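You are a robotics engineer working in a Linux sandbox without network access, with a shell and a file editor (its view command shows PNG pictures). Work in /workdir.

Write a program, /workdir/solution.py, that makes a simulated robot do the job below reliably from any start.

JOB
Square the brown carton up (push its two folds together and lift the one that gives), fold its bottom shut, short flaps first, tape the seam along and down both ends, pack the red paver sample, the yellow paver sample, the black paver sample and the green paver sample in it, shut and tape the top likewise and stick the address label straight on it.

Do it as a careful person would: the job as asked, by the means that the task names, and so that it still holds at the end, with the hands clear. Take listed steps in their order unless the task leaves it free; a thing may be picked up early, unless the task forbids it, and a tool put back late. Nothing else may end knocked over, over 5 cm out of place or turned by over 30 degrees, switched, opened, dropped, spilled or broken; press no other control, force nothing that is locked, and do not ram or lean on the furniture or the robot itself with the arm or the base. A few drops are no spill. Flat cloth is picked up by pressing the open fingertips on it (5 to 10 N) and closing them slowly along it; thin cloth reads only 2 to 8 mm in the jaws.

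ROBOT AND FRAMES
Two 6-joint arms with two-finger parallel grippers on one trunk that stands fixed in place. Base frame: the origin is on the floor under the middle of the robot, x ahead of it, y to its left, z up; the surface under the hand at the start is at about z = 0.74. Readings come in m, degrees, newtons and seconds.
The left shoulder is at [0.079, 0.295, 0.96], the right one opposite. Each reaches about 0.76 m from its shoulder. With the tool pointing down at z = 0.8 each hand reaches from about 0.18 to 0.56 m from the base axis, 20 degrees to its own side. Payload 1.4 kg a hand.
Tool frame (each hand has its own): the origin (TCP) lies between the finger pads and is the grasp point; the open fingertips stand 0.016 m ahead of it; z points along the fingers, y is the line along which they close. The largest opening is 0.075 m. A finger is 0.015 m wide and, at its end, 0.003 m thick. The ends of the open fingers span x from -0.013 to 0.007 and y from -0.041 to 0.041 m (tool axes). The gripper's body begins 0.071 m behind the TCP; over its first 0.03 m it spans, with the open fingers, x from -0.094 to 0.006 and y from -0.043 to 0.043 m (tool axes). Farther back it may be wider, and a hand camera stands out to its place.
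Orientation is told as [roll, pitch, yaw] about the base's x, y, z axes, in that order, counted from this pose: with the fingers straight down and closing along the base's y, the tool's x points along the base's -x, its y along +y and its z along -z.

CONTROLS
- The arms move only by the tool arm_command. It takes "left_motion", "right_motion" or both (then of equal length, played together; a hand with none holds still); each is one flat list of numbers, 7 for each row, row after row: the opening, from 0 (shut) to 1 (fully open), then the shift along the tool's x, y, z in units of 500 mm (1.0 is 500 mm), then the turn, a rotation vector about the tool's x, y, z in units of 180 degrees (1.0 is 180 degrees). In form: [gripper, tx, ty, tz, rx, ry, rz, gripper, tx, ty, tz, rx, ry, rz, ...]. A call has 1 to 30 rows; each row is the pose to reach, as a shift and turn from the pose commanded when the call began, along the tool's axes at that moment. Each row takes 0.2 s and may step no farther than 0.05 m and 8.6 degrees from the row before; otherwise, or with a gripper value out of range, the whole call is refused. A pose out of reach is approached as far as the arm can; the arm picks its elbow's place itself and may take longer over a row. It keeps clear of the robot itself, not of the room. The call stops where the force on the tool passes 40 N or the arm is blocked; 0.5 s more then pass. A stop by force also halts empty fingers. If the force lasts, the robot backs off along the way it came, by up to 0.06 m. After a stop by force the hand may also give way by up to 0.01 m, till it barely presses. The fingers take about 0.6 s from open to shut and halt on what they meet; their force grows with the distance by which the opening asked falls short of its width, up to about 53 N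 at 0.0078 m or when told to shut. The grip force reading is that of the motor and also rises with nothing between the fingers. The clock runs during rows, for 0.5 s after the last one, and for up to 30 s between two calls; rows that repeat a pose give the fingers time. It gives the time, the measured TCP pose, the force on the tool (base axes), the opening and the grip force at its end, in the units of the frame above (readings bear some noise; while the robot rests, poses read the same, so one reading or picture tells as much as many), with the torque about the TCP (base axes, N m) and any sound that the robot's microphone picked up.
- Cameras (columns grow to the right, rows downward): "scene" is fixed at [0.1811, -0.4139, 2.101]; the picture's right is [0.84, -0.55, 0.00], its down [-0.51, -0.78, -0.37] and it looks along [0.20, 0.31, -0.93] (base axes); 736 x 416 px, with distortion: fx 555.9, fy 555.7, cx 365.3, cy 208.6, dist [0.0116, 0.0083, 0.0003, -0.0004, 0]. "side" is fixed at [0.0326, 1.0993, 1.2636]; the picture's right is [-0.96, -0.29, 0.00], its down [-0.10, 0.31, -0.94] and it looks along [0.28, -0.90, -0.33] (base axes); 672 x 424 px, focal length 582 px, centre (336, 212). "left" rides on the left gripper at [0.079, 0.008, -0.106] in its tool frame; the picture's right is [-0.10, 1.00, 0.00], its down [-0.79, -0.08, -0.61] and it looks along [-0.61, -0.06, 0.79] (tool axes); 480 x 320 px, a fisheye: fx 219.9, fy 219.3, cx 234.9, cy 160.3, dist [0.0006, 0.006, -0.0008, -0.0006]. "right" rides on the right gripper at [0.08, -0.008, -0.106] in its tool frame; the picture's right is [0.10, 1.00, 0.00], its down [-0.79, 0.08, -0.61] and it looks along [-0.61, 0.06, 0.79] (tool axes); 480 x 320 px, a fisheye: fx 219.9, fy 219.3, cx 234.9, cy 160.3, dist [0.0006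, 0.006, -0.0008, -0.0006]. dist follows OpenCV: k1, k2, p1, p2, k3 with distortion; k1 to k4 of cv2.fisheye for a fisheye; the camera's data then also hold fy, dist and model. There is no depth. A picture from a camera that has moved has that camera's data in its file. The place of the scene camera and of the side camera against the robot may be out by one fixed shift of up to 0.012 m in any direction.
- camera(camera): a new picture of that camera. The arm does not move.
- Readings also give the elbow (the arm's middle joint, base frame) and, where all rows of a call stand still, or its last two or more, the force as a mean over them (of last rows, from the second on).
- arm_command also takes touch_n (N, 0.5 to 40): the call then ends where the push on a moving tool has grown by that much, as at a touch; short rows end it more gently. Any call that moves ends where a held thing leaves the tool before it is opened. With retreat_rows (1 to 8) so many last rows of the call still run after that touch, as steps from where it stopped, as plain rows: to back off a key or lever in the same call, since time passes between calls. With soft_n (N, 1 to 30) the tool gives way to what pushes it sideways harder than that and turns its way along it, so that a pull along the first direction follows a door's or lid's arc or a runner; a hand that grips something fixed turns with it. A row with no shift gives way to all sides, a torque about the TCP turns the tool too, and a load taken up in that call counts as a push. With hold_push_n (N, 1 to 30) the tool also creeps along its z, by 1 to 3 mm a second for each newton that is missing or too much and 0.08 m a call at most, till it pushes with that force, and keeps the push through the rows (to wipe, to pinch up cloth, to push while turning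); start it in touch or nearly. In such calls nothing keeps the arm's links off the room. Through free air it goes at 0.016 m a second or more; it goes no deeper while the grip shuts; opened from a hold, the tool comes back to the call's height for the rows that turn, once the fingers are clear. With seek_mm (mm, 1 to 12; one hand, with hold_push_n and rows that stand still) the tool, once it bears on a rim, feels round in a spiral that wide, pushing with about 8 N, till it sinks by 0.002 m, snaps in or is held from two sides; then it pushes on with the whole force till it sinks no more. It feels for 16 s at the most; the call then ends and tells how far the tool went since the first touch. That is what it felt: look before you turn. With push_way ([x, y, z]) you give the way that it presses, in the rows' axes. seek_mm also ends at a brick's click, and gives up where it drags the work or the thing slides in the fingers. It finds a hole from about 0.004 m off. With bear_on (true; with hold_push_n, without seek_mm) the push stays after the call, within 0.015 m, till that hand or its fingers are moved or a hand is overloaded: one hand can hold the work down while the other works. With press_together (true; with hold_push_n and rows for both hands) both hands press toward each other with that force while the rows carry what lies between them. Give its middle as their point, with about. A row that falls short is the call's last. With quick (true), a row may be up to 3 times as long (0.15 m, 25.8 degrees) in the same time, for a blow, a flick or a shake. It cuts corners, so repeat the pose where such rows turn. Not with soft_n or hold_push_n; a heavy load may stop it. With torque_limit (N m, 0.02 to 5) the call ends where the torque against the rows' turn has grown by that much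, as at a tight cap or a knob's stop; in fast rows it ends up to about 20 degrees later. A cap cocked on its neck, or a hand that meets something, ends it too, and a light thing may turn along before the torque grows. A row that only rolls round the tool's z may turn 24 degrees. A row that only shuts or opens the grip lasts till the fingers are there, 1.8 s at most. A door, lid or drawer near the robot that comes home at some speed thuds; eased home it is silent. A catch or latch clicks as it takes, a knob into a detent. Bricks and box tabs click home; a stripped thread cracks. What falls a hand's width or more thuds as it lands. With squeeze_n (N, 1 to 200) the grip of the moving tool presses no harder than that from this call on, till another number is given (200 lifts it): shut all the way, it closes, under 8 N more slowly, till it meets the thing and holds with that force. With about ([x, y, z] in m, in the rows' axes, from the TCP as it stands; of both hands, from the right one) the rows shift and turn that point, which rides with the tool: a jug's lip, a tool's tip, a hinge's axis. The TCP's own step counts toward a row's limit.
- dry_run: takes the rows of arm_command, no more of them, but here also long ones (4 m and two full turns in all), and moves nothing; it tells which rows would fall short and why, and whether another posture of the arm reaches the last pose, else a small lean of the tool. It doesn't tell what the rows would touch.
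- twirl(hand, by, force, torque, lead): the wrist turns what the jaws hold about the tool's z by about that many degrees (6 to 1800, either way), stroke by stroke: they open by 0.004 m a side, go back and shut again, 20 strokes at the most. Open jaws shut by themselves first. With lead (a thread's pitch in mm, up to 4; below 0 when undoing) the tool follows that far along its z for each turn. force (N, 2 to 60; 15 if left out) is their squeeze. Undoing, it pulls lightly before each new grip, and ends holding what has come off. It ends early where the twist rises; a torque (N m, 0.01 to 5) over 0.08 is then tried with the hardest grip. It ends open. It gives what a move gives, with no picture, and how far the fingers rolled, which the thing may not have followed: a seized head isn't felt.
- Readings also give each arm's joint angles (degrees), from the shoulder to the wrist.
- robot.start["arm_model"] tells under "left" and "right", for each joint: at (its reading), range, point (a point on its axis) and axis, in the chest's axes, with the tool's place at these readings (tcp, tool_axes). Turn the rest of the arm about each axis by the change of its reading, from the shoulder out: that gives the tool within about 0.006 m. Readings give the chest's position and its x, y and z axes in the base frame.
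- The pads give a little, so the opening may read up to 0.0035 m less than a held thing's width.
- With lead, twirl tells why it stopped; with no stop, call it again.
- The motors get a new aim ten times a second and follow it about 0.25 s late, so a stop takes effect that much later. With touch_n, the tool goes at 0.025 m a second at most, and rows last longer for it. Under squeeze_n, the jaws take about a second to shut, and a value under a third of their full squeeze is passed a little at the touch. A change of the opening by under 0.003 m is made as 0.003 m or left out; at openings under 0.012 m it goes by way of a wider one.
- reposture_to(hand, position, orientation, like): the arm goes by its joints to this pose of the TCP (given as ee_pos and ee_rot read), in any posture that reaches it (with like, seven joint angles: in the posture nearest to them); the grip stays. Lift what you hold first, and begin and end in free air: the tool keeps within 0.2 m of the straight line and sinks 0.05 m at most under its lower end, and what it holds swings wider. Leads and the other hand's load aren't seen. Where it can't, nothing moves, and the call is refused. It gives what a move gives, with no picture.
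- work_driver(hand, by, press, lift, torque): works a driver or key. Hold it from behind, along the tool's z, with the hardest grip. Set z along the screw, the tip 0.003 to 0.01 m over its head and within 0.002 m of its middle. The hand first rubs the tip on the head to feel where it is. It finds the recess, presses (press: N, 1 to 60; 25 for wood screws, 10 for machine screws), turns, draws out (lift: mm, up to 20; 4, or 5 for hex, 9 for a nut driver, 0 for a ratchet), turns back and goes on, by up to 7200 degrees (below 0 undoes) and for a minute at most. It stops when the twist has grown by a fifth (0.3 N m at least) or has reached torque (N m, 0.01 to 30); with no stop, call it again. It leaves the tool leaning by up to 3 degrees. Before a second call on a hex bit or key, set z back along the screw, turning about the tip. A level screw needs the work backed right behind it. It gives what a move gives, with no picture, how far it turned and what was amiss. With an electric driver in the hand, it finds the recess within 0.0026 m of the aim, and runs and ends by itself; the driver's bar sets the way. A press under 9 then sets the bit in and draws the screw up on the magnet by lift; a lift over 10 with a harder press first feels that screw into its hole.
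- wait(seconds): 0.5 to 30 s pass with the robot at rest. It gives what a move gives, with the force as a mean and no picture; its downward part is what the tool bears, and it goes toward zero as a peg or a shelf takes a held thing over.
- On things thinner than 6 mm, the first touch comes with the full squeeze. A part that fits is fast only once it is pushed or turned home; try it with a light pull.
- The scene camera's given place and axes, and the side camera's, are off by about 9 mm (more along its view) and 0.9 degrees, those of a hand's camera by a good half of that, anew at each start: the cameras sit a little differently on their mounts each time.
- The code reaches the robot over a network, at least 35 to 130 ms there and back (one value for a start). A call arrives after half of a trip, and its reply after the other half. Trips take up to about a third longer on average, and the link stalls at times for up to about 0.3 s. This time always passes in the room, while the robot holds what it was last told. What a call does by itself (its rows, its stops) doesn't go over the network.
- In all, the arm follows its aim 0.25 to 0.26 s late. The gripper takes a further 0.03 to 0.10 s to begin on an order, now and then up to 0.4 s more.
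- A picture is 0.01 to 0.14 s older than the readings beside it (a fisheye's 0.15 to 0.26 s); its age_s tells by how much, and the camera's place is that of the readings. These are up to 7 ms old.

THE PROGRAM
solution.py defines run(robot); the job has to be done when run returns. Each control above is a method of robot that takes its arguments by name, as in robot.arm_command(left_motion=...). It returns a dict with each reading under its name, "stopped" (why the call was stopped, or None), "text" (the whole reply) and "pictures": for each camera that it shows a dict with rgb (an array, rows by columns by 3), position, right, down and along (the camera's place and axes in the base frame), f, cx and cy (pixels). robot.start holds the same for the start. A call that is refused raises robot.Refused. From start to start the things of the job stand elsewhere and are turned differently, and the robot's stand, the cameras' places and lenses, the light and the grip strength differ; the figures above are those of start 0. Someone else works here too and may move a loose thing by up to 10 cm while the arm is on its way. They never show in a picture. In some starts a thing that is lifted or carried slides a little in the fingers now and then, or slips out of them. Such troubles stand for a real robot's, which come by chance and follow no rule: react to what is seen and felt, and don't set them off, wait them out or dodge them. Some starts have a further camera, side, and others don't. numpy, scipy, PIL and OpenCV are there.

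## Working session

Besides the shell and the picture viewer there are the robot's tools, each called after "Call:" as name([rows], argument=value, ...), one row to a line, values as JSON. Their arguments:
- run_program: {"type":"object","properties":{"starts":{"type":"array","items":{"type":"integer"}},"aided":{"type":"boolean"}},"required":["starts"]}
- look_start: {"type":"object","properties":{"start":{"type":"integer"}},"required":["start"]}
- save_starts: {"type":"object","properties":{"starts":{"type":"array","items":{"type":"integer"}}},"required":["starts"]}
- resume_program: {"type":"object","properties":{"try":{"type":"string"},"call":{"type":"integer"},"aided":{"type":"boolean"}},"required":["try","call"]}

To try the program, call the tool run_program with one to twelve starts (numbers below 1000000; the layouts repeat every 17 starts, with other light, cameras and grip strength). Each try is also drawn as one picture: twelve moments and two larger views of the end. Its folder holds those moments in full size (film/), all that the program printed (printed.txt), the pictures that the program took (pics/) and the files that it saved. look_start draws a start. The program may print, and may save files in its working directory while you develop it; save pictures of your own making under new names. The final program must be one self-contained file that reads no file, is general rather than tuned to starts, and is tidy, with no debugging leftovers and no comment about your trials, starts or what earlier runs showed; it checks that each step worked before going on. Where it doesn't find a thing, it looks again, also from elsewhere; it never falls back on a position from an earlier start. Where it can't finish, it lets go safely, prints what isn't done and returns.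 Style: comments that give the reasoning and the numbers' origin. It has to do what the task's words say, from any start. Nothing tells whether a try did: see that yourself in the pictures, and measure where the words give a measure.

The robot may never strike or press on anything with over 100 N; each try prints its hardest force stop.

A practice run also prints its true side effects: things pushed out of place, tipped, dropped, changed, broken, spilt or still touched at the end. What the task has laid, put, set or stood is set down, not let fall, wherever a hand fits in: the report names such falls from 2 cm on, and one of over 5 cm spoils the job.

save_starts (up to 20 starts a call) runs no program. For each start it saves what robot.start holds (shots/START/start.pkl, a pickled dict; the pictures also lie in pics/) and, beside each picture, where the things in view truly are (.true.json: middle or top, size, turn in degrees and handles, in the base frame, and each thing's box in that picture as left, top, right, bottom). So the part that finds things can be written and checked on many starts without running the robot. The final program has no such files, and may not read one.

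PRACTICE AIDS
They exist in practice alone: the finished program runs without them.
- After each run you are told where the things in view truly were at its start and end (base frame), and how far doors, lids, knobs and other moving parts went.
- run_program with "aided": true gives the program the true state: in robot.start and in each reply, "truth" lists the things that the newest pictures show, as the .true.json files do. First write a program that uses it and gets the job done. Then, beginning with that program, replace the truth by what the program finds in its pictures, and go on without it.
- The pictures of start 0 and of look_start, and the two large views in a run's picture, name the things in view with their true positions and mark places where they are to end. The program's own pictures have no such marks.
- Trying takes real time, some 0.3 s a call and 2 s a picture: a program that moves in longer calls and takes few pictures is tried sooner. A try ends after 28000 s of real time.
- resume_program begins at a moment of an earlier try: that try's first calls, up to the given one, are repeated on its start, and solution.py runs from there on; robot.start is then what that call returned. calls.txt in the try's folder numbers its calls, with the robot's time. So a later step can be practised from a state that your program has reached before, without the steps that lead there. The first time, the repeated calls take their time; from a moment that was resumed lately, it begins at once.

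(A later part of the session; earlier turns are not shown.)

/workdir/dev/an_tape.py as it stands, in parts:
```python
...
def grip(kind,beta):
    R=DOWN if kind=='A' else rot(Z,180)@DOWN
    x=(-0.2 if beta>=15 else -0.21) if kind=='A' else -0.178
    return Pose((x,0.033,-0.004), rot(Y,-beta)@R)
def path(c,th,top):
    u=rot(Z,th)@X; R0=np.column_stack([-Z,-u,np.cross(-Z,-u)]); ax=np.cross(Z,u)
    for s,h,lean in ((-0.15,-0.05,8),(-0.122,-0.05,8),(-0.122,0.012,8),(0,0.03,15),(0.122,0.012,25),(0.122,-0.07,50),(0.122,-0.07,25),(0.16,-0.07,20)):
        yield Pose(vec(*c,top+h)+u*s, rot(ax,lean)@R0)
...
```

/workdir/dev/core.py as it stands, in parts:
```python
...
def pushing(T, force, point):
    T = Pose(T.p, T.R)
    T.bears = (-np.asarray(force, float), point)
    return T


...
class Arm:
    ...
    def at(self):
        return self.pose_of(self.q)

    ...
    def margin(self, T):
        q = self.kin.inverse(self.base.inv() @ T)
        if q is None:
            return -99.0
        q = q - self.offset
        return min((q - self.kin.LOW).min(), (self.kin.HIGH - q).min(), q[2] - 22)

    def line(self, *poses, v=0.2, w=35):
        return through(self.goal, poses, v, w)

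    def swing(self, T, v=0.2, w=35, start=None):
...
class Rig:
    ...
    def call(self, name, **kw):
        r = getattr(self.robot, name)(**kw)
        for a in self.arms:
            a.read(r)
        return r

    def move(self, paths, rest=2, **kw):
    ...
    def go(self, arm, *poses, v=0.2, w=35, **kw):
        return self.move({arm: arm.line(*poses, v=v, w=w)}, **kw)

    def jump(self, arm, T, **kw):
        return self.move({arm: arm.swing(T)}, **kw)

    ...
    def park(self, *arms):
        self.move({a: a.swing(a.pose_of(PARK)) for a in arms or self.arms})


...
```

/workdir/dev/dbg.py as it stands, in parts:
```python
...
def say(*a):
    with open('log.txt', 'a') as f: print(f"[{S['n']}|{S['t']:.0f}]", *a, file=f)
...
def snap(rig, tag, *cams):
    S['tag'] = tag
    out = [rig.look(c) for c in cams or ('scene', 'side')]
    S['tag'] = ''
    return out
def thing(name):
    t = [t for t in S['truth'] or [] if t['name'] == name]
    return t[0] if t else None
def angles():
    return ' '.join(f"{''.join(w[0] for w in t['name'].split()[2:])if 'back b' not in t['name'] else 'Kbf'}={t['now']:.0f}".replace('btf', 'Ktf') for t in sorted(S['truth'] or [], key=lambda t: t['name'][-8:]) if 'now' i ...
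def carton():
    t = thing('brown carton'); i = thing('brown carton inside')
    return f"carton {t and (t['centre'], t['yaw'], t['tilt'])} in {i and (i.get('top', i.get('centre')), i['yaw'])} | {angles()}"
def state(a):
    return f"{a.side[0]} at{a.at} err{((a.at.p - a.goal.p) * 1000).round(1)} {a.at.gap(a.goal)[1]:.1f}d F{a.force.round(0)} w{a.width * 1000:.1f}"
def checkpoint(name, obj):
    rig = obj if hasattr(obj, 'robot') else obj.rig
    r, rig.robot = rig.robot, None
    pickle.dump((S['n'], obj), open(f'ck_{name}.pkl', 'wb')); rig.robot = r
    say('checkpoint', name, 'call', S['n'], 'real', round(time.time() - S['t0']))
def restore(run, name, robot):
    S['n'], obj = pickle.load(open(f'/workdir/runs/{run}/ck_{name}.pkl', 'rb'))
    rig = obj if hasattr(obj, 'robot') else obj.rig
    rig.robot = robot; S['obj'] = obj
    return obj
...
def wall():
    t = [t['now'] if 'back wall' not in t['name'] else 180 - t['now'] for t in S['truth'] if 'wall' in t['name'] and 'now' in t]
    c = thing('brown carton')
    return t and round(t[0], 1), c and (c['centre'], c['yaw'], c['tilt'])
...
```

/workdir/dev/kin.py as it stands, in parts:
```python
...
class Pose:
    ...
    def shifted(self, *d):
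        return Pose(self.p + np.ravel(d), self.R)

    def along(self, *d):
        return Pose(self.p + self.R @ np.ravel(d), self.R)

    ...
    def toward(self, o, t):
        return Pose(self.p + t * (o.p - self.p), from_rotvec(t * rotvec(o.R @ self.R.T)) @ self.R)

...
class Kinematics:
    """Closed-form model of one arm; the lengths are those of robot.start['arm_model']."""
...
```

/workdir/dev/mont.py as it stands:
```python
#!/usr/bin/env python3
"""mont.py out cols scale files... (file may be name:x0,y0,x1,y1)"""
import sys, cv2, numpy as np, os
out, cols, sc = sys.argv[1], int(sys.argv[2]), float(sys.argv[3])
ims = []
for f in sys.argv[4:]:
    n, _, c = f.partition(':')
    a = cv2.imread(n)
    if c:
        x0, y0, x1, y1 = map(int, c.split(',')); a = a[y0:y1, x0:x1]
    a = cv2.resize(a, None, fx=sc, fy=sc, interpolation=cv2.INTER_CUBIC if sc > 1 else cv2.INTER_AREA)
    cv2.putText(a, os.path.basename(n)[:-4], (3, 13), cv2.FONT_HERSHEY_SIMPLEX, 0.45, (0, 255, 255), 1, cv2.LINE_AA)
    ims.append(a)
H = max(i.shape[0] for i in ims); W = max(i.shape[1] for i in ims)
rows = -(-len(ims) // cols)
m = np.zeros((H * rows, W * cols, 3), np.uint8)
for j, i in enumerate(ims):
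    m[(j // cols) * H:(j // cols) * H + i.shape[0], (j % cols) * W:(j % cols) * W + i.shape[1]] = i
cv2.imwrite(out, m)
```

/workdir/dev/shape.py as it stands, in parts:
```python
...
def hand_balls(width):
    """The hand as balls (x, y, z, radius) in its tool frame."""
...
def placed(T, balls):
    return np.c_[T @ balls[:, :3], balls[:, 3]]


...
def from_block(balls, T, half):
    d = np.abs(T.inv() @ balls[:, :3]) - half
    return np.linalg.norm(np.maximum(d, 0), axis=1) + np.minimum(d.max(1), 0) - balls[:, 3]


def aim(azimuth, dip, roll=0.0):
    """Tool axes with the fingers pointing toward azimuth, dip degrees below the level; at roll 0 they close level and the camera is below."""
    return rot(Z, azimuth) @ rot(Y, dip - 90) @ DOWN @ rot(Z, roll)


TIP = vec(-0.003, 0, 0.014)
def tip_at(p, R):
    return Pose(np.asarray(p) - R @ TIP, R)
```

View /workdir/v/a.png

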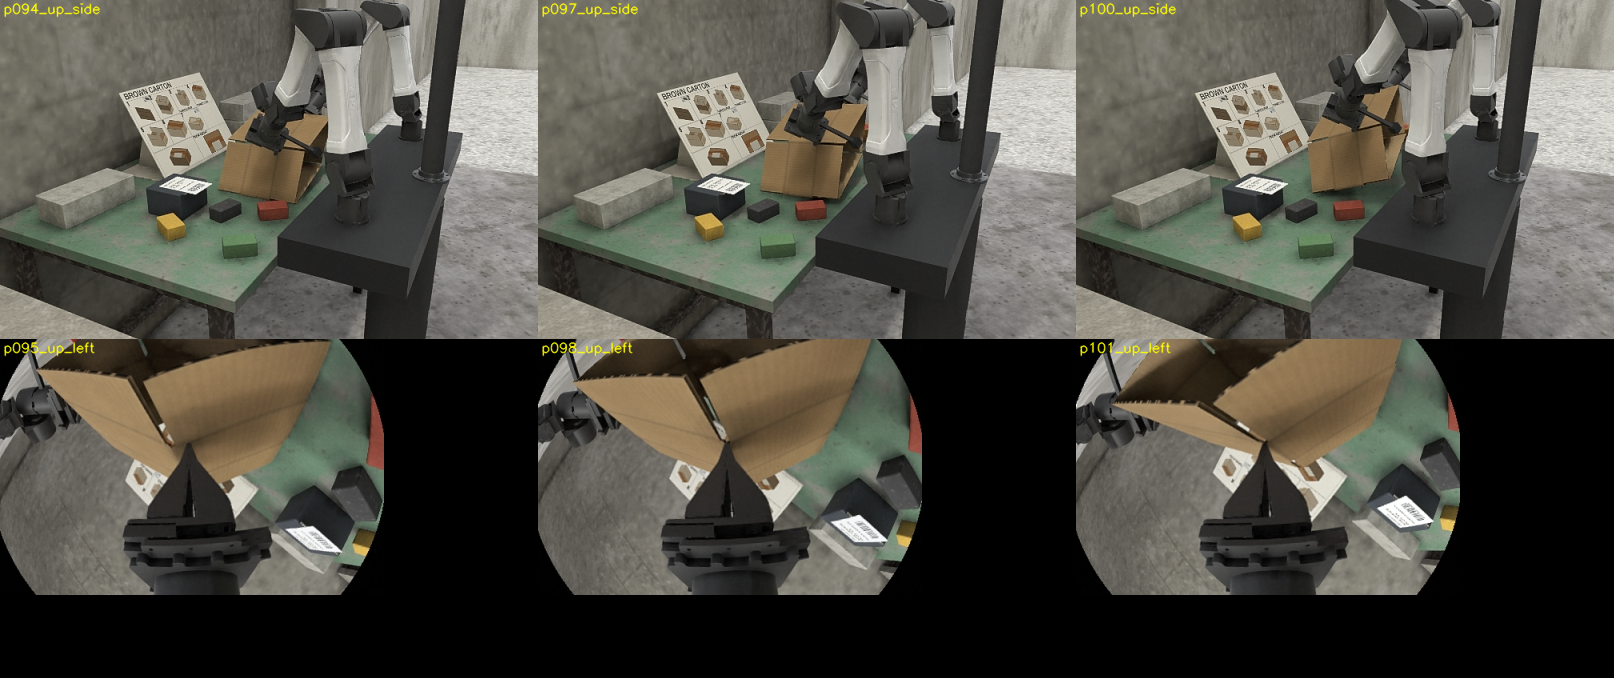

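```bash
cd /workdir; cat > solution.py <<'EOF'
import sys
sys.path.insert(0, '/workdir/dev')
from shape import *
from dbg import *
@guarded
def run(robot):
    rig = restore('015_start9', 'slid', robot); L, R = rig.arms
    top = 0.752
    F = Pose((0.414, -0.094, top), rot(Z, -76))
    L.opening = R.opening = 0
    hold = lambda h, f=0: pushing(tip_at(F @ vec(0.24, 0, h), aim(70, 60, 0)), -f * Z, TIP)
    rig.jump(R, hold(0.08)); rig.go(R, hold(0.0), hold(0, 25), v=0.1); say(state(R))
    for name, s, y, f in (('air', -0.06, 0, 0), ('left wall', -0.06, 0, 10), ('left wall', -0.06, 0, 4), ('left flap', -0.06, -0.085, 10), ('back wall', 0.085, 0, 10)):
        up = 0 if f else 0.02
        r = lambda d, h, f=0: pushing(tip_at(F @ vec(s + d, y, h + up), aim(-50, 75, 0)), -f * Z, TIP)
        rig.jump(L, r(0, 0.03)); rig.go(L, r(0, 0), r(0, 0, f), v=0.1)
        lag = []
        for d in (-0.035, 0.035):
            rig.go(L, r(d, 0, f), v=0.08); lag.append(((F.R.T @ (L.goal.p - L.at.p) * 1000).round(), (F.R.T @ L.force).round(1)))
        rig.go(L, r(0, 0, f), r(0, 0), r(0, 0.03))
        say(name, f, lag)
    snap(rig, 'x', 'left'); say(carton())
EOF
```

```text
(no output)
```

Call:
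resume_program(try="015_start9", call=49, aided=true)

```text
start 9: the program ran to its end; ended at 131 s after 22 calls; force stops 0; side effects: sample carton back is still touched; picture: runs/023_start9/film.png
truly, at the start (base frame, m): brown carton middle [0.41, -0.025, 0.742], turned -90.0 degrees; paver sample middle [0.312, 0.151, 0.757], turned -53.0 degrees; brown carton inside top [0.368, -0.025, 0.818], turned -90.0 degrees; paver sample middle [0.493, 0.338, 0.757], turned -121.0 degrees; paver sample middle [0.422, 0.204, 0.757], turned -15.0 degrees; paver sample middle [0.299, 0.344, 0.757], turned 126.0 degrees; address label middle [0.53, 0.22, 0.815], turned -90.0 degrees; brown carton left bottom flap middle [0.328, 0.01, 0.748], turned to 0.0 degrees (shut 90.0, open 0.0); brown carton front bottom flap middle [0.324, -0.025, 0.742], turned to 0.0 degrees (shut 90.0, open 0.0); brown carton back bottom flap middle [0.324, -0.175, 0.751], turned to 0.0 degrees (shut 90.0, open 0.0); brown carton left wall middle [0.41, 0.01, 0.748], turned to 2.0 degrees (shut 90.0, open 0.0); brown carton back wall middle [0.41, -0.175, 0.751], turned to 178.0 degrees (shut 90.0, open 0.0); brown carton left top flap middle [0.492, 0.01, 0.748], turned to 0.0 degrees (shut 90.0, open 0.0); brown carton front top flap middle [0.496, -0.025, 0.742], turned to 0.0 degrees (shut 90.0, open 0.0); label feeder middle [0.556, 0.22, 0.777], turned -90.0 degrees; brown carton back top flap middle [0.496, -0.175, 0.751], turned to 0.0 degrees (shut 90.0, open 0.0)
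truly, at the end (base frame, m): paver sample middle [0.312, 0.151, 0.757], turned -53.0 degrees; brown carton inside top [0.374, -0.107, 0.822], turned -76.0 degrees; paver sample middle [0.493, 0.338, 0.757], turned -121.0 degrees; paver sample middle [0.422, 0.204, 0.757], turned -15.0 degrees; paver sample middle [0.299, 0.344, 0.757], turned 126.0 degrees; address label middle [0.53, 0.22, 0.815], turned -90.0 degrees; brown carton left bottom flap middle [0.325, -0.08, 0.753], turned to 0.4 degrees (shut 90.0, open 0.0); brown carton right wall middle [0.459, -0.274, 0.742], turned to 2.0 degrees (shut 90.0, open 0.0); brown carton front bottom flap middle [0.33, -0.115, 0.746], turned to -0.1 degrees (shut 90.0, open 0.0); brown carton right bottom flap middle [0.378, -0.293, 0.742], turned to 0.1 degrees (shut 90.0, open 0.0); brown carton back wall middle [0.45, -0.24, 0.749], turned to 178.0 degrees (shut 90.0, open 0.0); brown carton left wall middle [0.405, -0.06, 0.753], turned to 2.0 degrees (shut 90.0, open 0.0); brown carton right top flap middle [0.538, -0.254, 0.742], turned to 0.0 degrees (shut 90.0, open 0.0); brown carton back bottom flap middle [0.366, -0.261, 0.749], turned to 0.0 degrees (shut 90.0, open 0.0); brown carton back top flap middle [0.534, -0.219, 0.749], turned to 0.0 degrees (shut 90.0, open 0.0); brown carton left top flap middle [0.485, -0.04, 0.753], turned to 0.0 degrees (shut 90.0, open 0.0)
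truly, parts that move: brown carton left bottom flap turns from 90 (shut) to 0 (open) degrees: 0 at the start, 0 to 0.5 on the way, 0.4 at the end; brown carton front bottom flap turns from 90 (shut) to 0 (open) degrees: 0 at the start, -0.1 to 0 on the way, -0.1 at the end; brown carton back bottom flap turns from 90 (shut) to 0 (open) degrees: 0 at the start, 0 to 0 on the way, 0 at the end; brown carton left wall turns from 90 (shut) to 0 (open) degrees: 2 at the start, 2 to 2 on the way, 2 at the end; brown carton back wall turns from 90 (shut) to 0 (open) degrees: 178 at the start, 178 to 178 on the way, 178 at the end; brown carton left top flap turns from 90 (shut) to 0 (open) degrees: 0 at the start, 0 to 0 on the way, 0 at the end; brown carton front top flap turns from 90 (shut) to 0 (open) degrees: 0 at the start, 0 to 0 on the way, 0 at the end; brown carton back top flap turns from 90 (shut) to 0 (open) degrees: 0 at the start, 0 to 0 on the way, 0 at the end
^^
  File "/workdir/dev/core.py", line 108, in swing
    raise Failed('the %s hand cannot reach %s' % (self.side, T))
core.Failed: the left hand cannot reach (0.4304 -0.1715 0.7947 | 0.0 -15.0 -50.0)
```

```bash
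cd /workdir; d=$(ls -d runs/*|tail -1); cat $d/log.txt
```

```text
[51|90] r at(0.4629 -0.3371 0.7596 | 1.0 -29.2 69.1) err[-5.9 -1.2 -3. ] 1.3d F[-2.  0. 24.] w0.0
[56|103] air 0 [(array([1., 1., 6.]), array([ 2. ,  1.4, -0.8])), (array([-0., -1., -6.]), array([-5.5, -2.9,  0.2]))]
[61|113] left wall 10 [(array([-29.,  -0.,  -4.]), array([ 3. , -0.7,  7.3])), (array([31.,  2., -4.]), array([-7. , -1.8, 12.1]))]
[66|121] left wall 4 [(array([-28.,  -2.,  -5.]), array([ 4.1, -0.2,  2.9])), (array([36.,  1., -5.]), array([-7.3, -0.9,  7.6]))]
[71|131] left flap 10 [(array([-30.,   1.,  -4.]), array([ 3.3, -1.1,  6.9])), (array([32.,  5., -3.]), array([-7.3, -1.7, 14.4]))]
[71|131] Traceback (most recent call last):
  File "/workdir/dev/dbg.py", line 51, in run
    try: f(Spy(robot))
         ~^^^^^^^^^^^^
  File "solution.py", line 16, in run
    rig.jump(L, r(0, 0.03)); rig.go(L, r(0, 0), r(0, 0, f), v=0.1)
    ~~~~~~~~^^^^^^^^^^^^^^^
  File "/workdir/dev/core.py", line 178, in jump
    return self.move({arm: arm.swing(T)}, **kw)
                           ~~~~~~~~~^^^
  File "/workdir/dev/core.py", line 108, in swing
    raise Failed('the %s hand cannot reach %s' % (self.side, T))
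core.Failed: the left hand cannot reach (0.4304 -0.1715 0.7947 | 0.0 -15.0 -50.0)

[71|131] checkpoint crash call 71 real 125
[71|131] end real 125
```

```bash
cd /workdir
cd dev; cat > an_turn3.py <<'EOF'
import sys; sys.path.insert(0,'/workdir/dev')
from shape import *
for side in ('left','right'):
  K=Kinematics(side)
  for c0,c1 in (((0.41,-0.08),(0.42,-0.11)),((0.45,-0.12),(0.46,-0.12))):
    for yaw in (-85,-60):
      res=[]
      for skew in (-45,-30,-15,0,15,30,45):
        for roll in (90,-90):
            ms=[]
            for ph,pitch,lift in ((0,40,0),(30,55,0.02),(60,80,0.03),(80,100,0.03),(90,90,0),(90,90,0.05)):
                t=ph/90; c=np.array(c0)*(1-t)+np.array(c1)*t; a=np.radians(ph)
                B=Pose((*c,0.74+0.075*np.cos(a)+0.123*np.sin(a)+lift),rot(Z,-85+(yaw+85)*t))
                p=B@(rot(X,-ph)@vec(0,-0.105,0.075))
                Rr=B.R@rot(X,-pitch)@rot(Z,skew)@aim(90,0,roll)
                ms.append(int(K.margin(Pose(p,Rr))))
            res.append((min(ms),skew,roll,ms))
      print(side,c0,yaw,sorted(res,reverse=True)[:3])
EOF
python an_turn3.py
```

```text
left (0.41, -0.08) -85 [(-21, -45, -90, [-6, -12, -18, -21, -17, -17]), (-99, 45, 90, [-99, -99, -99, -99, -99, -99]), (-99, 45, -90, [-99, -99, -99, -99, -99, -99])]
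left (0.41, -0.08) -60 [(22, -45, 90, [41, 74, 40, 22, 43, 29]), (-41, -30, -90, [-13, -24, -35, -41, -41, -41]), (-47, -45, -90, [-6, -19, -35, -47, -43, -43])]
left (0.45, -0.12) -85 [(-99, 45, 90, [-99, -99, -99, -99, -99, -99]), (-99, 45, -90, [-99, -99, -99, -99, -99, -99]), (-99, 30, 90, [-99, -99, -99, -99, -99, -99])]
left (0.45, -0.12) -60 [(-40, -30, -90, [-11, -23, -34, -40, -39, -39]), (-46, -45, -90, [-5, -18, -34, -46, -42, -42]), (-99, 45, 90, [-99, -99, -99, -99, -99, -99])]
right (0.41, -0.08) -85 [(-3, 45, 90, [8, 21, 23, -3, 18, 7]), (-16, 30, 90, [6, 16, 19, -16, 12, 0]), (-99, 45, -90, [6, 46, 23, -99, 13, -2])]
right (0.41, -0.08) -60 [(-99, 45, 90, [8, 34, 3, -99, -99, -99]), (-99, 45, -90, [6, 36, 1, -99, -99, -99]), (-99, 30, 90, [6, 27, 5, -99, -99, -99])]
right (0.45, -0.12) -85 [(-99, 45, 90, [17, 28, 19, -99, 6, -99]), (-99, 45, -90, [10, 40, 15, -99, -99, -99]), (-99, 30, 90, [12, 23, 14, -99, -1, -99])]
right (0.45, -0.12) -60 [(-99, 45, 90, [17, 37, -9, -99, -99, -99]), (-99, 45, -90, [10, 27, -12, -99, -99, -99]), (-99, 30, 90, [12, 34, -4, -99, -99, -99])]
```

```bash
cd /workdir/dev; cat > an_turn3.py <<'EOF'
import sys; sys.path.insert(0,'/workdir/dev')
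from shape import *
for side in ('left','right'):
  K=Kinematics(side)
  for c0,c1 in (((0.41,-0.08),(0.42,-0.10)),((0.45,-0.12),(0.46,-0.12)),((0.45,-0.12),(0.45,-0.22))):
    for yaw in (-100,-85,-60):
      res=[]
      for skew in (-60,-45,-30,30,45,60):
       for off in (0,0.06):
        for roll in (90,-90):
            ms=[]
            for ph,pitch,lift in ((0,40,0),(30,55,0.01),(60,75,0.01),(80,90,0.01),(90,88,0),(90,85,0.03)):
                t=ph/90; c=np.array(c0)*(1-t)+np.array(c1)*t; a=np.radians(ph)
                B=Pose((*c,0.74+0.075*np.cos(a)+0.123*np.sin(a)+lift),rot(Z,-85+(yaw+85)*t))
                p=B@(rot(X,-ph)@vec(off*np.sign(skew),-0.105,0.075))
                Rr=B.R@rot(X,-pitch)@rot(Z,skew)@aim(90,0,roll)
                ms.append(int(K.margin(Pose(p,Rr))))
            res.append((min(ms),skew,off,roll,ms))
      res=[r for r in sorted(res,reverse=True)[:3] if r[0]>0]
      if res: print(side,c0,c1,yaw,res)
EOF
python an_turn3.py
```

```text
left (0.41, -0.08) (0.42, -0.1) -100 [(16, -60, 0.06, 90, [19, 46, 41, 25, 19, 16])]
left (0.41, -0.08) (0.42, -0.1) -85 [(32, -60, 0, 90, [32, 55, 56, 44, 44, 41]), (27, -45, 0.06, 90, [27, 56, 51, 31, 35, 31]), (19, -60, 0.06, 90, [19, 45, 51, 41, 41, 43])]
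left (0.41, -0.08) (0.42, -0.1) -60 [(40, -45, 0, 90, [41, 72, 51, 40, 47, 41]), (32, -60, 0, 90, [32, 57, 73, 65, 68, 67]), (27, -45, 0.06, 90, [27, 58, 58, 53, 61, 56])]
left (0.45, -0.12) (0.46, -0.12) -85 [(32, -60, 0.06, 90, [32, 56, 51, 36, 37, 34]), (11, -60, 0, 90, [39, 68, 49, 16, 17, 11])]
left (0.45, -0.12) (0.46, -0.12) -60 [(40, -45, 0.06, 90, [40, 70, 54, 43, 51, 46]), (39, -60, 0, 90, [39, 70, 58, 49, 55, 51]), (32, -60, 0.06, 90, [32, 56, 70, 62, 64, 66])]
left (0.45, -0.12) (0.45, -0.22) -60 [(32, -60, 0.06, 90, [32, 62, 62, 52, 56, 52]), (21, -60, 0, 90, [39, 75, 40, 24, 28, 21]), (14, -45, 0.06, 90, [40, 75, 36, 15, 24, 14])]
right (0.41, -0.08) (0.42, -0.1) -100 [(18, 60, 0.06, 90, [19, 26, 24, 20, 18, 18]), (12, 30, 0, -90, [12, 50, 33, 13, 22, 19]), (10, 45, 0.06, 90, [10, 26, 21, 18, 17, 17])]
right (0.41, -0.08) (0.42, -0.1) -85 [(14, 60, 0, 90, [14, 23, 25, 23, 27, 27]), (8, 45, 0, 90, [8, 20, 22, 17, 23, 21]), (7, 60, 0.06, 90, [19, 23, 26, 7, 11, 10])]
right (0.45, -0.12) (0.46, -0.12) -100 [(19, 45, 0.06, 90, [22, 34, 26, 19, 20, 20]), (17, 60, 0.06, 90, [17, 24, 27, 25, 22, 22]), (11, 60, 0.06, -90, [11, 27, 29, 21, 29, 29])]
right (0.45, -0.12) (0.46, -0.12) -85 [(9, 60, 0, 90, [24, 26, 27, 9, 13, 12]), (5, 45, 0, 90, [17, 28, 28, 5, 10, 8]), (2, 60, 0, -90, [11, 30, 29, 2, 9, 7])]
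right (0.45, -0.12) (0.45, -0.22) -100 [(17, 60, 0, 90, [24, 26, 27, 17, 23, 22]), (14, 45, 0, 90, [17, 28, 28, 14, 21, 19]), (11, 60, 0, -90, [11, 31, 29, 13, 20, 18])]
right (0.45, -0.12) (0.45, -0.22) -60 [(2, -45, 0, -90, [20, 21, 11, 2, 16, 14])]
```

```bash
cd /workdir; cat > solution.py <<'EOF'
import sys
sys.path.insert(0, '/workdir/dev')
from shape import *
from dbg import *
def pose():
    t = {k: thing('brown carton ' + k) for k in ('left wall', 'right wall', 'back wall', 'left top flap', 'left bottom flap')}
    return ' '.join(f"{''.join(w[0] for w in k.split())}{v['centre']}" for k, v in t.items() if v), angles()
@guarded
def run(robot):
    rig = restore('016_start9', 'sq', robot); L, R = rig.arms
    B0 = Pose((0.413, -0.074, 0.74), rot(Z, -84)).along(0.011, 0, 0)
    B1 = Pose((0.43, -0.11, 0.74), rot(Z, -60))
    def hand(ph, pitch, bend=None, lift=0.0):
        a = np.radians(ph); bend = pitch - ph if bend is None else bend
        B = B0.toward(B1, ph / 90).shifted(0, 0, 0.077 * np.cos(a) + 0.123 * np.sin(a) + lift)
        p = rot(X, -ph) @ (vec(-0.035, -0.048, 0.075) + rot(X, -bend) @ vec(0, -0.055, 0))
        return B @ Pose(p, rot(X, -pitch) @ rot(Z, -50) @ aim(90, 0, 90))
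    L.opening = 0.8
    T = hand(0, 30, 0, 0.008)
    rig.jump(L, T.along(0, 0, -0.07).shifted(0, 0, 0.03)); rig.go(L, T.along(0, 0, -0.06), T, v=0.1); say(state(L))
    snap(rig, 'in', 'side', 'left')
    L.opening = 0.3; rig.go(L, hand(0, 30, 18), v=0.05)
    L.opening = 0; rig.go(L, hand(0, 30), v=0.03); say(state(L))
    snap(rig, 'grip', 'side', 'left'); say(pose())
    rig.go(L, hand(15, 42), hand(30, 55, lift=0.005), hand(45, 66, lift=0.01), hand(60, 77, lift=0.01), v=0.1); say(state(L))
    snap(rig, 'mid', 'side', 'left'); say(pose())
    rig.go(L, hand(75, 88, lift=0.015), hand(90, 97, lift=0.025), hand(90, 90, lift=0), v=0.08); say(state(L))
    snap(rig, 'down', 'side', 'left'); say(pose())
    rig.grip(L, 0.4); rig.go(L, L.goal.along(0, 0, -0.08))
    snap(rig, 'free', 'left'); say(pose())
    rig.park(); snap(rig, 'stood'); say(carton())
    checkpoint('stood', rig)
EOF
```

```text
(no output)
```

Call:
resume_program(try="016_start9", call=88, aided=true)

```text
start 9: the program ran to its end; ended at 170 s after 21 calls; force stops 0; side effects: none; picture: runs/024_start9/film.png
truly, at the start (base frame, m): brown carton middle [0.41, -0.025, 0.742], turned -90.0 degrees; paver sample middle [0.312, 0.151, 0.757], turned -53.0 degrees; brown carton inside top [0.368, -0.025, 0.818], turned -90.0 degrees; paver sample middle [0.493, 0.338, 0.757], turned -121.0 degrees; paver sample middle [0.422, 0.204, 0.757], turned -15.0 degrees; paver sample middle [0.299, 0.344, 0.757], turned 126.0 degrees; address label middle [0.53, 0.22, 0.815], turned -90.0 degrees; brown carton left bottom flap middle [0.328, 0.01, 0.748], turned to 0.0 degrees (shut 90.0, open 0.0); brown carton front bottom flap middle [0.324, -0.025, 0.742], turned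 to 0.0 degrees (shut 90.0, open 0.0); brown carton back bottom flap middle [0.324, -0.175, 0.751], turned to 0.0 degrees (shut 90.0, open 0.0); brown carton left wall middle [0.41, 0.01, 0.748], turned to 2.0 degrees (shut 90.0, open 0.0); brown carton back wall middle [0.41, -0.175, 0.751], turned to 178.0 degrees (shut 90.0, open 0.0); brown carton left top flap middle [0.492, 0.01, 0.748], turned to 0.0 degrees (shut 90.0, open 0.0); brown carton front top flap middle [0.496, -0.025, 0.742], turned to 0.0 degrees (shut 90.0, open 0.0); label feeder middle [0.556, 0.22, 0.777], turned -90.0 degrees; brown carton back top flap middle [0.496, -0.175, 0.751], turned to 0.0 degrees (shut 90.0, open 0.0)
truly, at the end (base frame, m): brown carton middle [0.349, -0.119, 0.864], turned -60.0 degrees; paver sample middle [0.312, 0.151, 0.757], turned -53.0 degrees; brown carton inside top [0.416, -0.08, 0.906], turned -60.0 degrees; paver sample middle [0.493, 0.338, 0.757], turned -121.0 degrees; paver sample middle [0.422, 0.204, 0.757], turned -15.0 degrees; paver sample middle [0.299, 0.344, 0.757], turned 126.0 degrees; address label middle [0.53, 0.22, 0.815], turned -90.0 degrees; red tape gun middle [0.42, -0.569, 0.769], turned 50.0 degrees
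truly, parts that move: brown carton left bottom flap turns from 90 (shut) to 0 (open) degrees: 0 at the start, 0 to 0 on the way, 0 at the end; brown carton front bottom flap turns from 90 (shut) to 0 (open) degrees: 0 at the start, 0 to 0 on the way, 0 at the end; brown carton back bottom flap turns from 90 (shut) to 0 (open) degrees: 0 at the start, -21.7 to 0.1 on the way, -5.1 at the end; brown carton left wall turns from 90 (shut) to 0 (open) degrees: 2 at the start, 2 to 81.7 on the way, 73.6 at the end; brown carton back wall turns from 90 (shut) to 0 (open) degrees: 178 at the start, 98.3 to 178 on the way, 106.4 at the end; brown carton left top flap turns from 90 (shut) to 0 (open) degrees: 0 at the start, 0 to 0 on the way, 0 at the end; brown carton front top flap turns from 90 (shut) to 0 (open) degrees: 0 at the start, 0 to 4.5 on the way, 4.5 at the end; brown carton back top flap turns from 90 (shut) to 0 (open) degrees: 0 at the start, 0 to 0.2 on the way, 0.2 at the end
```

```bash
cd /workdir; d=$(ls -d runs/*|tail -1); cat $d/log.txt; python dev/mont.py v/a.png 3 0.8 $d/p*side.png $d/p*scene.png
```

```text
[91|151] l at(0.3071 -0.0613 0.9008 | 69.7 -22.1 -130.4) err[-1.  -0.4  0.8] 0.7d F[-1.  2.  1.] w59.3
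[95|154] l at(0.3157 -0.0652 0.9274 | 71.7 -21.2 -132.1) err[ 0.4 -5.   7.9] 2.7d F[ 1. -2. -0.] w2.7
[97|154] ('lw[0.407, 0.026, 0.821] rw[0.42, -0.197, 0.82] bw[0.421, -0.106, 0.894] ltf[0.489, 0.031, 0.814] lbf[0.325, 0.022, 0.828]', 'bw=106 lw=74 rw=74 Kbf=-22 lbf=0 rbf=-0 fbf=0 Ktf=0 ltf=0 rtf=-0')
[98|158] l at(0.4367 -0.0539 1.0226 | 18.9 -47.2 -81.9) err[-1.4  4.6 -5.1] 1.3d F[-2.  2. -2.] w2.6
[100|158] ('lw[0.368, 0.015, 0.885] rw[0.452, -0.192, 0.882] bw[0.481, -0.082, 0.912] ltf[0.397, 0.028, 0.809] lbf[0.339, 0.002, 0.961]', 'bw=106 lw=74 rw=74 Kbf=-10 lbf=0 fbf=0 rbf=-0 Ktf=0 ltf=0')
[101|160] l at(0.4788 -0.0415 0.9792 | 0.4 -50.8 -60.3) err[ 1.3  0.7 13.2] 0.9d F[ 2. -1.  6.] w2.6
[103|160] ('lw[0.368, -0.003, 0.864] rw[0.48, -0.197, 0.864] bw[0.498, -0.081, 0.864] ltf[0.368, -0.003, 0.782] lbf[0.368, -0.003, 0.946]', 'bw=106 lw=74 rw=74 Kbf=0 lbf=0 fbf=0 rbf=-0 Ktf=0 ltf=0')
[106|164] ('lw[0.368, -0.003, 0.864] rw[0.48, -0.197, 0.864] bw[0.498, -0.081, 0.864] ltf[0.368, -0.003, 0.782] lbf[0.368, -0.003, 0.946]', 'bw=106 lw=74 rw=74 lbf=0 Kbf=-5 fbf=0 rbf=-0 ltf=0 Ktf=0')
[109|170] carton ([0.349, -0.119, 0.864], -60.0, 90) in ([0.416, -0.08, 0.906], -60.0) | 
[109|170] checkpoint stood call 109 real 81
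[109|170] end real 81
```

View /workdir/v/a.png

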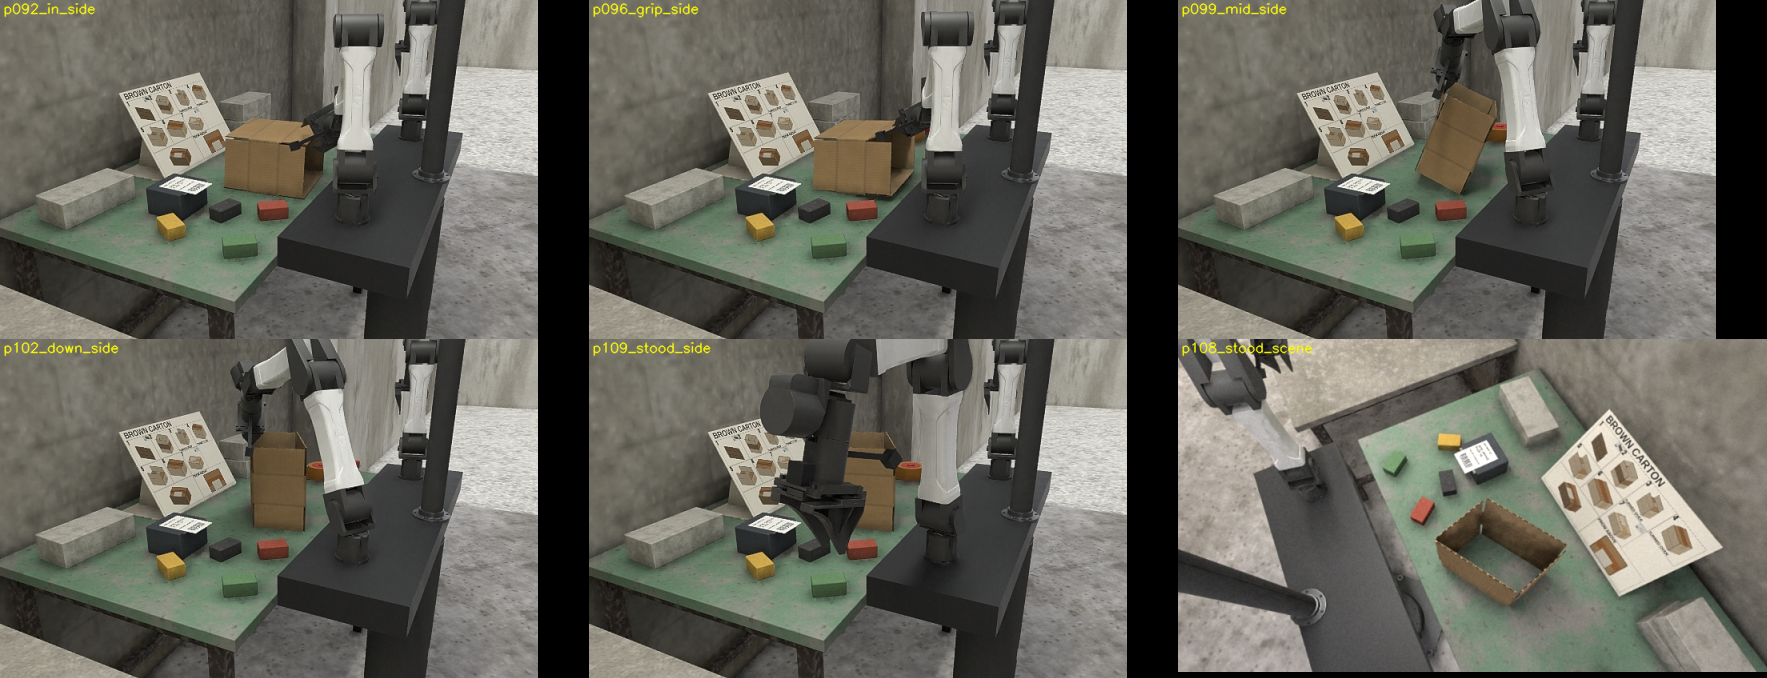

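```bash
cd /workdir; cp solution.py dev/x_stand.py; cat > solution.py <<'EOF'
import sys
sys.path.insert(0, '/workdir/dev')
from shape import *
from dbg import *
def body():
    a, b = (thing('brown carton ' + k)['centre'] for k in ('left wall', 'right wall'))
    d = np.subtract(b, a); c = (np.add(a, b)) / 2
    return Pose((c[0], c[1], 0.74), rot(Z, np.degrees(np.arctan2(d[1], d[0])))), wall()[0]
@guarded
def run(robot):
    rig = restore('024_start9', 'stood', robot); L, R = rig.arms
    B, th = Pose((0.424, -0.10, 0.74), rot(Z, -60)), 73.6
    H = 0.171
    def hand(a, th, back=0.0):
        s = 1 if a is L else -1; t = np.radians(th)
        p = vec(s * (0.075 * np.cos(t) - 0.045), s * 0.075 * np.sin(t), H + 0.055)
        return (B @ Pose(p, aim(0, 42, 0) if a is L else aim(180, 55, 0))).along(0, 0, -back)
    say([int(a.margin(hand(a, t, b))) for a in rig.arms for t, b in ((74, 0), (74, 0.06), (115, 0))])
    L.opening = R.opening = 0.5
    rig.move({a: a.swing(hand(a, th, 0.07).shifted(0, 0, 0.02)) for a in rig.arms})
    rig.move({a: a.line(hand(a, th, 0.05), hand(a, th), v=0.1) for a in rig.arms})
    for goal, hold in ((90, 0), (90, 10), (105, 0), (120, 0)):
        L.opening = R.opening = 0
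        rig.move({a: [a.goal] * 3 for a in rig.arms}, rest=0)
        rig.move({a: a.line(*[hand(a, t) for t in np.linspace(th, goal, 4)], v=0.05) for a in rig.arms})
        if hold: rig.call('wait', seconds=hold)
        snap(rig, 'sh', 'left'); say('goal', goal, hold, 'held', wall()[0], state(L), state(R))
        rig.move({a: a.line(hand(a, th + (goal - th) * 0.4), v=0.05) for a in rig.arms})
        L.opening = R.opening = 0.5
        rig.move({a: [a.goal] * 3 for a in rig.arms}, rest=0)
        snap(rig, 'sh', 'left'); B, th = body(); say('  free', B, angles())
        rig.move({a: a.line(hand(a, th), v=0.05) for a in rig.arms})
        if th > 86: break
    rig.move({a: a.line(hand(a, th, 0.07)) for a in rig.arms})
    snap(rig, 'sq', 'side', 'left'); say(body(), angles())
    checkpoint('sq', rig)
EOF
```

```text
(no output)
```

Call:
resume_program(try="024_start9", call=109, aided=true)

```text
start 9: the program ran to its end; ended at 229 s after 35 calls; force stops 0; side effects: none; picture: runs/025_start9/film.png
truly, at the start (base frame, m): brown carton middle [0.41, -0.025, 0.742], turned -90.0 degrees; paver sample middle [0.312, 0.151, 0.757], turned -53.0 degrees; brown carton inside top [0.368, -0.025, 0.818], turned -90.0 degrees; paver sample middle [0.493, 0.338, 0.757], turned -121.0 degrees; paver sample middle [0.422, 0.204, 0.757], turned -15.0 degrees; paver sample middle [0.299, 0.344, 0.757], turned 126.0 degrees; address label middle [0.53, 0.22, 0.815], turned -90.0 degrees; brown carton left bottom flap middle [0.328, 0.01, 0.748], turned to 0.0 degrees (shut 90.0, open 0.0); brown carton front bottom flap middle [0.324, -0.025, 0.742], turned to 0.0 degrees (shut 90.0, open 0.0); brown carton back bottom flap middle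 [0.324, -0.175, 0.751], turned to 0.0 degrees (shut 90.0, open 0.0); brown carton left wall middle [0.41, 0.01, 0.748], turned to 2.0 degrees (shut 90.0, open 0.0); brown carton back wall middle [0.41, -0.175, 0.751], turned to 178.0 degrees (shut 90.0, open 0.0); brown carton left top flap middle [0.492, 0.01, 0.748], turned to 0.0 degrees (shut 90.0, open 0.0); brown carton front top flap middle [0.496, -0.025, 0.742], turned to 0.0 degrees (shut 90.0, open 0.0); label feeder middle [0.556, 0.22, 0.777], turned -90.0 degrees; brown carton back top flap middle [0.496, -0.175, 0.751], turned to 0.0 degrees (shut 90.0, open 0.0)
truly, at the end (base frame, m): brown carton middle [0.239, -0.189, 0.864], turned -90.0 degrees; paver sample middle [0.312, 0.151, 0.757], turned -53.0 degrees; brown carton inside top [0.316, -0.19, 0.906], turned -90.0 degrees; paver sample middle [0.493, 0.338, 0.757], turned -121.0 degrees; paver sample middle [0.422, 0.204, 0.757], turned -15.0 degrees; paver sample middle [0.299, 0.344, 0.757], turned 126.0 degrees; address label middle [0.53, 0.22, 0.815], turned -90.0 degrees; brown carton right bottom flap middle [0.313, -0.316, 0.946], turned to -0.0 degrees (shut 90.0, open 0.0); brown carton left bottom flap middle [0.315, -0.092, 0.946], turned to -0.3 degrees (shut 90.0, open 0.0); brown carton back bottom flap middle [0.393, -0.22, 0.95], turned to -5.2 degrees (shut 90.0, open 0.0); brown carton front bottom flap middle [0.238, -0.189, 0.95], turned to -1.5 degrees (shut 90.0, open 0.0); brown carton right wall middle [0.314, -0.316, 0.864], turned to 78.5 degrees (shut 90.0, open 0.0); brown carton left wall middle [0.315, -0.093, 0.864], turned to 78.5 degrees (shut 90.0, open 0.0); brown carton back wall middle [0.39, -0.22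, 0.864], turned to 101.5 degrees (shut 90.0, open 0.0); brown carton left top flap middle [0.315, -0.093, 0.782], turned to 0.0 degrees (shut 90.0, open 0.0); brown carton right top flap middle [0.313, -0.316, 0.782], turned to -0.0 degrees (shut 90.0, open 0.0)
truly, parts that move: brown carton left bottom flap turns from 90 (shut) to 0 (open) degrees: 0 at the start, -0.3 to 0 on the way, -0.3 at the end; brown carton front bottom flap turns from 90 (shut) to 0 (open) degrees: 0 at the start, -4.9 to 0 on the way, -1.5 at the end; brown carton back bottom flap turns from 90 (shut) to 0 (open) degrees: 0 at the start, -21.7 to 0.5 on the way, -5.2 at the end; brown carton left wall turns from 90 (shut) to 0 (open) degrees: 2 at the start, 2 to 87.2 on the way, 78.5 at the end; brown carton back wall turns from 90 (shut) to 0 (open) degrees: 178 at the start, 92.8 to 178 on the way, 101.5 at the end; brown carton left top flap turns from 90 (shut) to 0 (open) degrees: 0 at the start, 0 to 0 on the way, 0 at the end; brown carton front top flap turns from 90 (shut) to 0 (open) degrees: 0 at the start, 0 to 2.3 on the way, 1.2 at the end; brown carton back top flap turns from 90 (shut) to 0 (open) degrees: 0 at the start, 0 to 0.3 on the way, 0.3 at the end
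```

```bash
cd /workdir; d=$(ls -d runs/*|tail -1); cat $d/log.txt
```

```text
[109|0] [58, 55, 64, 2, -14, -5]
[115|183] goal 90 0 held 70.8 l at(0.4644 -0.0276 0.9664 | -0.5 -48.4 -61.0) err[-2.1 -4.1  0.4] 1.5d F[ 3. -2.  2.] w2.7 r at(0.3884 -0.1733 0.9675 | -2.9 -34.3 122.3) err[6.9 3.2 1.5] 2.6d F[-0.  1.  1.] w0.0
[118|186]   free (0.4025 -0.1315 0.7400 | 180.0 0.0 112.3) bw=111 lw=69 rw=69 fbf=-2 Kbf=-5 rbf=-0 lbf=-0 ftf=1 rtf=-0
[123|203] goal 90 10 held 76.9 l at(0.4524 -0.0672 0.9695 | -0.6 -48.8 -68.5) err[-2.4 -5.8  3.5] 1.6d F[ 1. -2.  1.] w2.7 r at(0.3519 -0.2000 0.9676 | -1.1 -35.1 113.4) err[1.6 1.6 1.6] 1.0d F[-0.  0. -0.] w0.0
[126|206]   free (0.3850 -0.1525 0.7400 | 180.0 0.0 110.9) bw=108 lw=72 rw=72 fbf=-2 Kbf=-5 rbf=-0 lbf=-0 ftf=1 Ktf=0
[130|212] goal 105 0 held 87.2 l at(0.4296 -0.0692 0.9636 | -0.4 -48.1 -69.5) err[-0.  -2.7 -2.4] 0.8d F[ 2. -1.  0.] w2.6 r at(0.3396 -0.2387 0.9664 | -0.2 -35.1 111.6) err[-0.7 -0.2  0.4] 0.5d F[0. 1. 1.] w0.0
[133|215]   free (0.3670 -0.1715 0.7400 | 180.0 0.0 105.6) bw=101 lw=79 rw=79 fbf=-2 Kbf=-5 rbf=-0 lbf=-0 ftf=1 Ktf=0
[137|221] goal 120 0 held 86.2 l at(0.4122 -0.0790 0.9698 | 1.4 -49.5 -75.9) err[ 4.8 -4.4  3.8] 1.8d F[ 5. -2.  2.] w2.7 r at(0.3238 -0.2692 0.9657 | 0.6 -34.8 105.7) err[-2.8 -0.8 -0.3] 0.8d F[-0.  1. -1.] w0.0
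[140|225]   free (0.3395 -0.1940 0.7400 | 180.0 0.0 100.1) bw=102 lw=78 rw=78 fbf=-2 rbf=-0 Kbf=-5 lbf=-0 ftf=1 rtf=-0
[144|229] ((0.3145 -0.2045 0.7400 | 180.0 0.0 89.7), 78.5) bw=102 lw=78 rw=78 rbf=-0 lbf=-0 Kbf=-5 fbf=-2 ltf=0 rtf=-0
[144|229] checkpoint sq call 144 real 239
[144|229] end real 239
```

```bash
cd /workdir
cd dev; cat > search.py <<'EOF'
import sys; sys.path.insert(0,'/workdir/dev')
from shape import *
KIN={s:Kinematics(s) for s in ('left','right')}
PLACES=[Pose((0.42,-0.11,0.74),rot(Z,-60)),Pose((0.46,-0.13,0.74),rot(Z,-60))]
def plate(side,a,H):
    "flap block: side in +x,-x,+y,-y"
    n=dict(r=0,l=180,f=90,n=-90)[side]; d,w=(0.11,0.072) if side in 'rl' else (0.075,0.11)
    T=Pose(R=rot(Z,n))@Pose((d,0,H),rot(Y,-a))
    return T.along(0,0,0.0375),vec(0.002,w,0.0375)
def walls(H): return [(Pose((x,y,H/2)),vec(0.002 if x else 0.11,0.002 if y else 0.075,H/2)) for x,y in ((0.11,0),(-0.11,0),(0,0.075),(0,-0.075))]
def search(side,case,width=0.0,Hs=(0.171,0.10),places=PLACES,azs=range(-180,180,15),dips=(35,45,55,65,75,85),rolls=range(-180,180,30),need=0.004,top=5,point=TIP):
    "case(H) -> list of (tip point, blocks) in the box frame"
    hb=hand_balls(width); hb=hb[hb[:,2]<-0.02]; res=[]
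    for az in azs:
      for dip in dips:
        for roll in rolls:
            R=aim(az,dip,roll); cl=1
            Ts=[]
            for H in Hs:
                for p,blocks in case(H):
                    T=Pose(p-R@point,R); Ts.append(T); b=placed(T,hb)
                    cl=min([cl,(b[:,2]-b[:,3]).min()]+[from_block(b,P,h).min() for P,h in blocks])
                    if cl<need: break
                if cl<need: break
            if cl<need: continue
            m=99
            for B in places:
                for T in Ts:
                    m=min(m,KIN[side].margin(B@T))
                    if m<0: break
                if m<0: break
            if m>0: res.append((round(min(m/20,cl/0.012),2),az,dip,roll,int(m),round(float(cl)*1000)))
    return [tuple(float(x) if i==0 else x for i,x in enumerate(r)) for r in sorted(res,reverse=True)[:top]]
EOF
cat > an_flap.py <<'EOF'
from search import *
def arc(side,a,H,r=0.052,w=0.0):
    T,_=plate(side,a,H); return T@vec(0.004,w,r-0.0375)
for arm,s in (('left','l'),('right','r')):
    for rng in ((0,45,90),(90,120,143),(0,90,143)):
        print(arm,rng,search(arm,lambda H:[(arc(s,a,H),[plate('f',0,H),plate('n',0,H)]+walls(H)+([plate(s,a,H)] if a>=30 else [])) for a in rng],azs=range(-180,180,30),dips=(45,55,65,75,85),rolls=range(-180,180,30),need=0.0))
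print('near',search('right',lambda H:[(arc('n',a,H,w=0.04),[plate('f',0,H),plate('n',a,H)]) for a in (0,45,90)],azs=range(30,180,15),rolls=range(-90,91,30)))
for dip in (60,70,80,90,100,110):
  print('grip near',dip,[int(KIN['right'].margin(B@Pose((0.04,-0.075,0.171+0.055+u),aim(0,dip,0)))) for B in PLACES for u in (0,0.05)],
  'straddle',dip-20,[int(KIN['left'].margin(B@Pose((-0.07,y,H+u),aim(0,dip-20,0)))) for B in PLACES for H in (0.171,0.1) for y,u in ((0,0.014),(0.05,0.11))])
EOF
time python an_flap.py
```

```text
left (0, 45, 90) [(2.33, 0, 55, 0, 46, 30), (2.12, 0, 45, 0, 53, 25), (1.88, 30, 55, -30, 48, 23), (1.74, -30, 55, 30, 34, 23), (1.66, 0, 55, 30, 48, 20)]
left (90, 120, 143) [(0.37, 30, 65, 30, 29, 4), (0.26, 0, 65, 0, 30, 3), (0.21, 30, 65, 0, 30, 2), (0.21, -30, 65, 0, 15, 2), (0.01, 30, 65, -30, 34, 0)]
left (0, 90, 143) [(0.37, 30, 65, 30, 29, 4), (0.26, 0, 65, 0, 29, 3), (0.21, 30, 65, 0, 30, 2), (0.21, -30, 65, 0, 15, 2), (0.01, 30, 65, -30, 32, 0)]
right (0, 45, 90) [(1.53, 90, 65, 0, 30, 20), (1.36, 60, 65, 0, 32, 16), (1.35, 60, 65, -30, 33, 16), (1.31, 30, 65, -120, 28, 16), (1.26, 60, 65, -60, 35, 15)]
right (90, 120, 143) [(1.14, 30, 75, 30, 25, 14), (1.07, 120, 75, -30, 26, 13), (1.02, 30, 75, -150, 20, 15), (0.98, 0, 55, -180, 19, 26), (0.96, 0, 65, -180, 19, 28)]
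right (0, 90, 143) [(0.91, 0, 45, -180, 18, 22), (0.83, 0, 55, -180, 16, 26), (0.76, 0, 45, 0, 15, 14), (0.75, 30, 75, -150, 15, 15), (0.7, 90, 75, -60, 19, 8)]
near [(1.71, 105, 45, 0, 34, 21), (1.7, 90, 55, 90, 34, 20), (1.69, 90, 55, 0, 41, 20), (1.66, 105, 55, -30, 40, 20), (1.66, 75, 55, 30, 39, 20)]
grip near 60 [15, 3, 17, 5] straddle 40 [64, 59, 56, 70, 74, 52, 69, 66]
grip near 70 [15, 4, 15, 3] straddle 50 [66, 42, 68, 58, 61, 31, 71, 50]
grip near 80 [14, 3, 13, 1] straddle 60 [49, 22, 63, 40, 42, -99, 55, 28]
grip near 90 [13, 1, 10, -1] straddle 70 [31, -99, 45, 21, 16, -99, 35, -99]
grip near 100 [11, 0, 6, -5] straddle 80 [9, -99, 27, -99, -99, -99, -99, -99]
grip near 110 [7, -3, 2, -10] straddle 90 [-99, -99, -99, -99, -99, -99, -99, -99]
real	0m5.803s
user	0m5.652s
sys	0m0.105s
```

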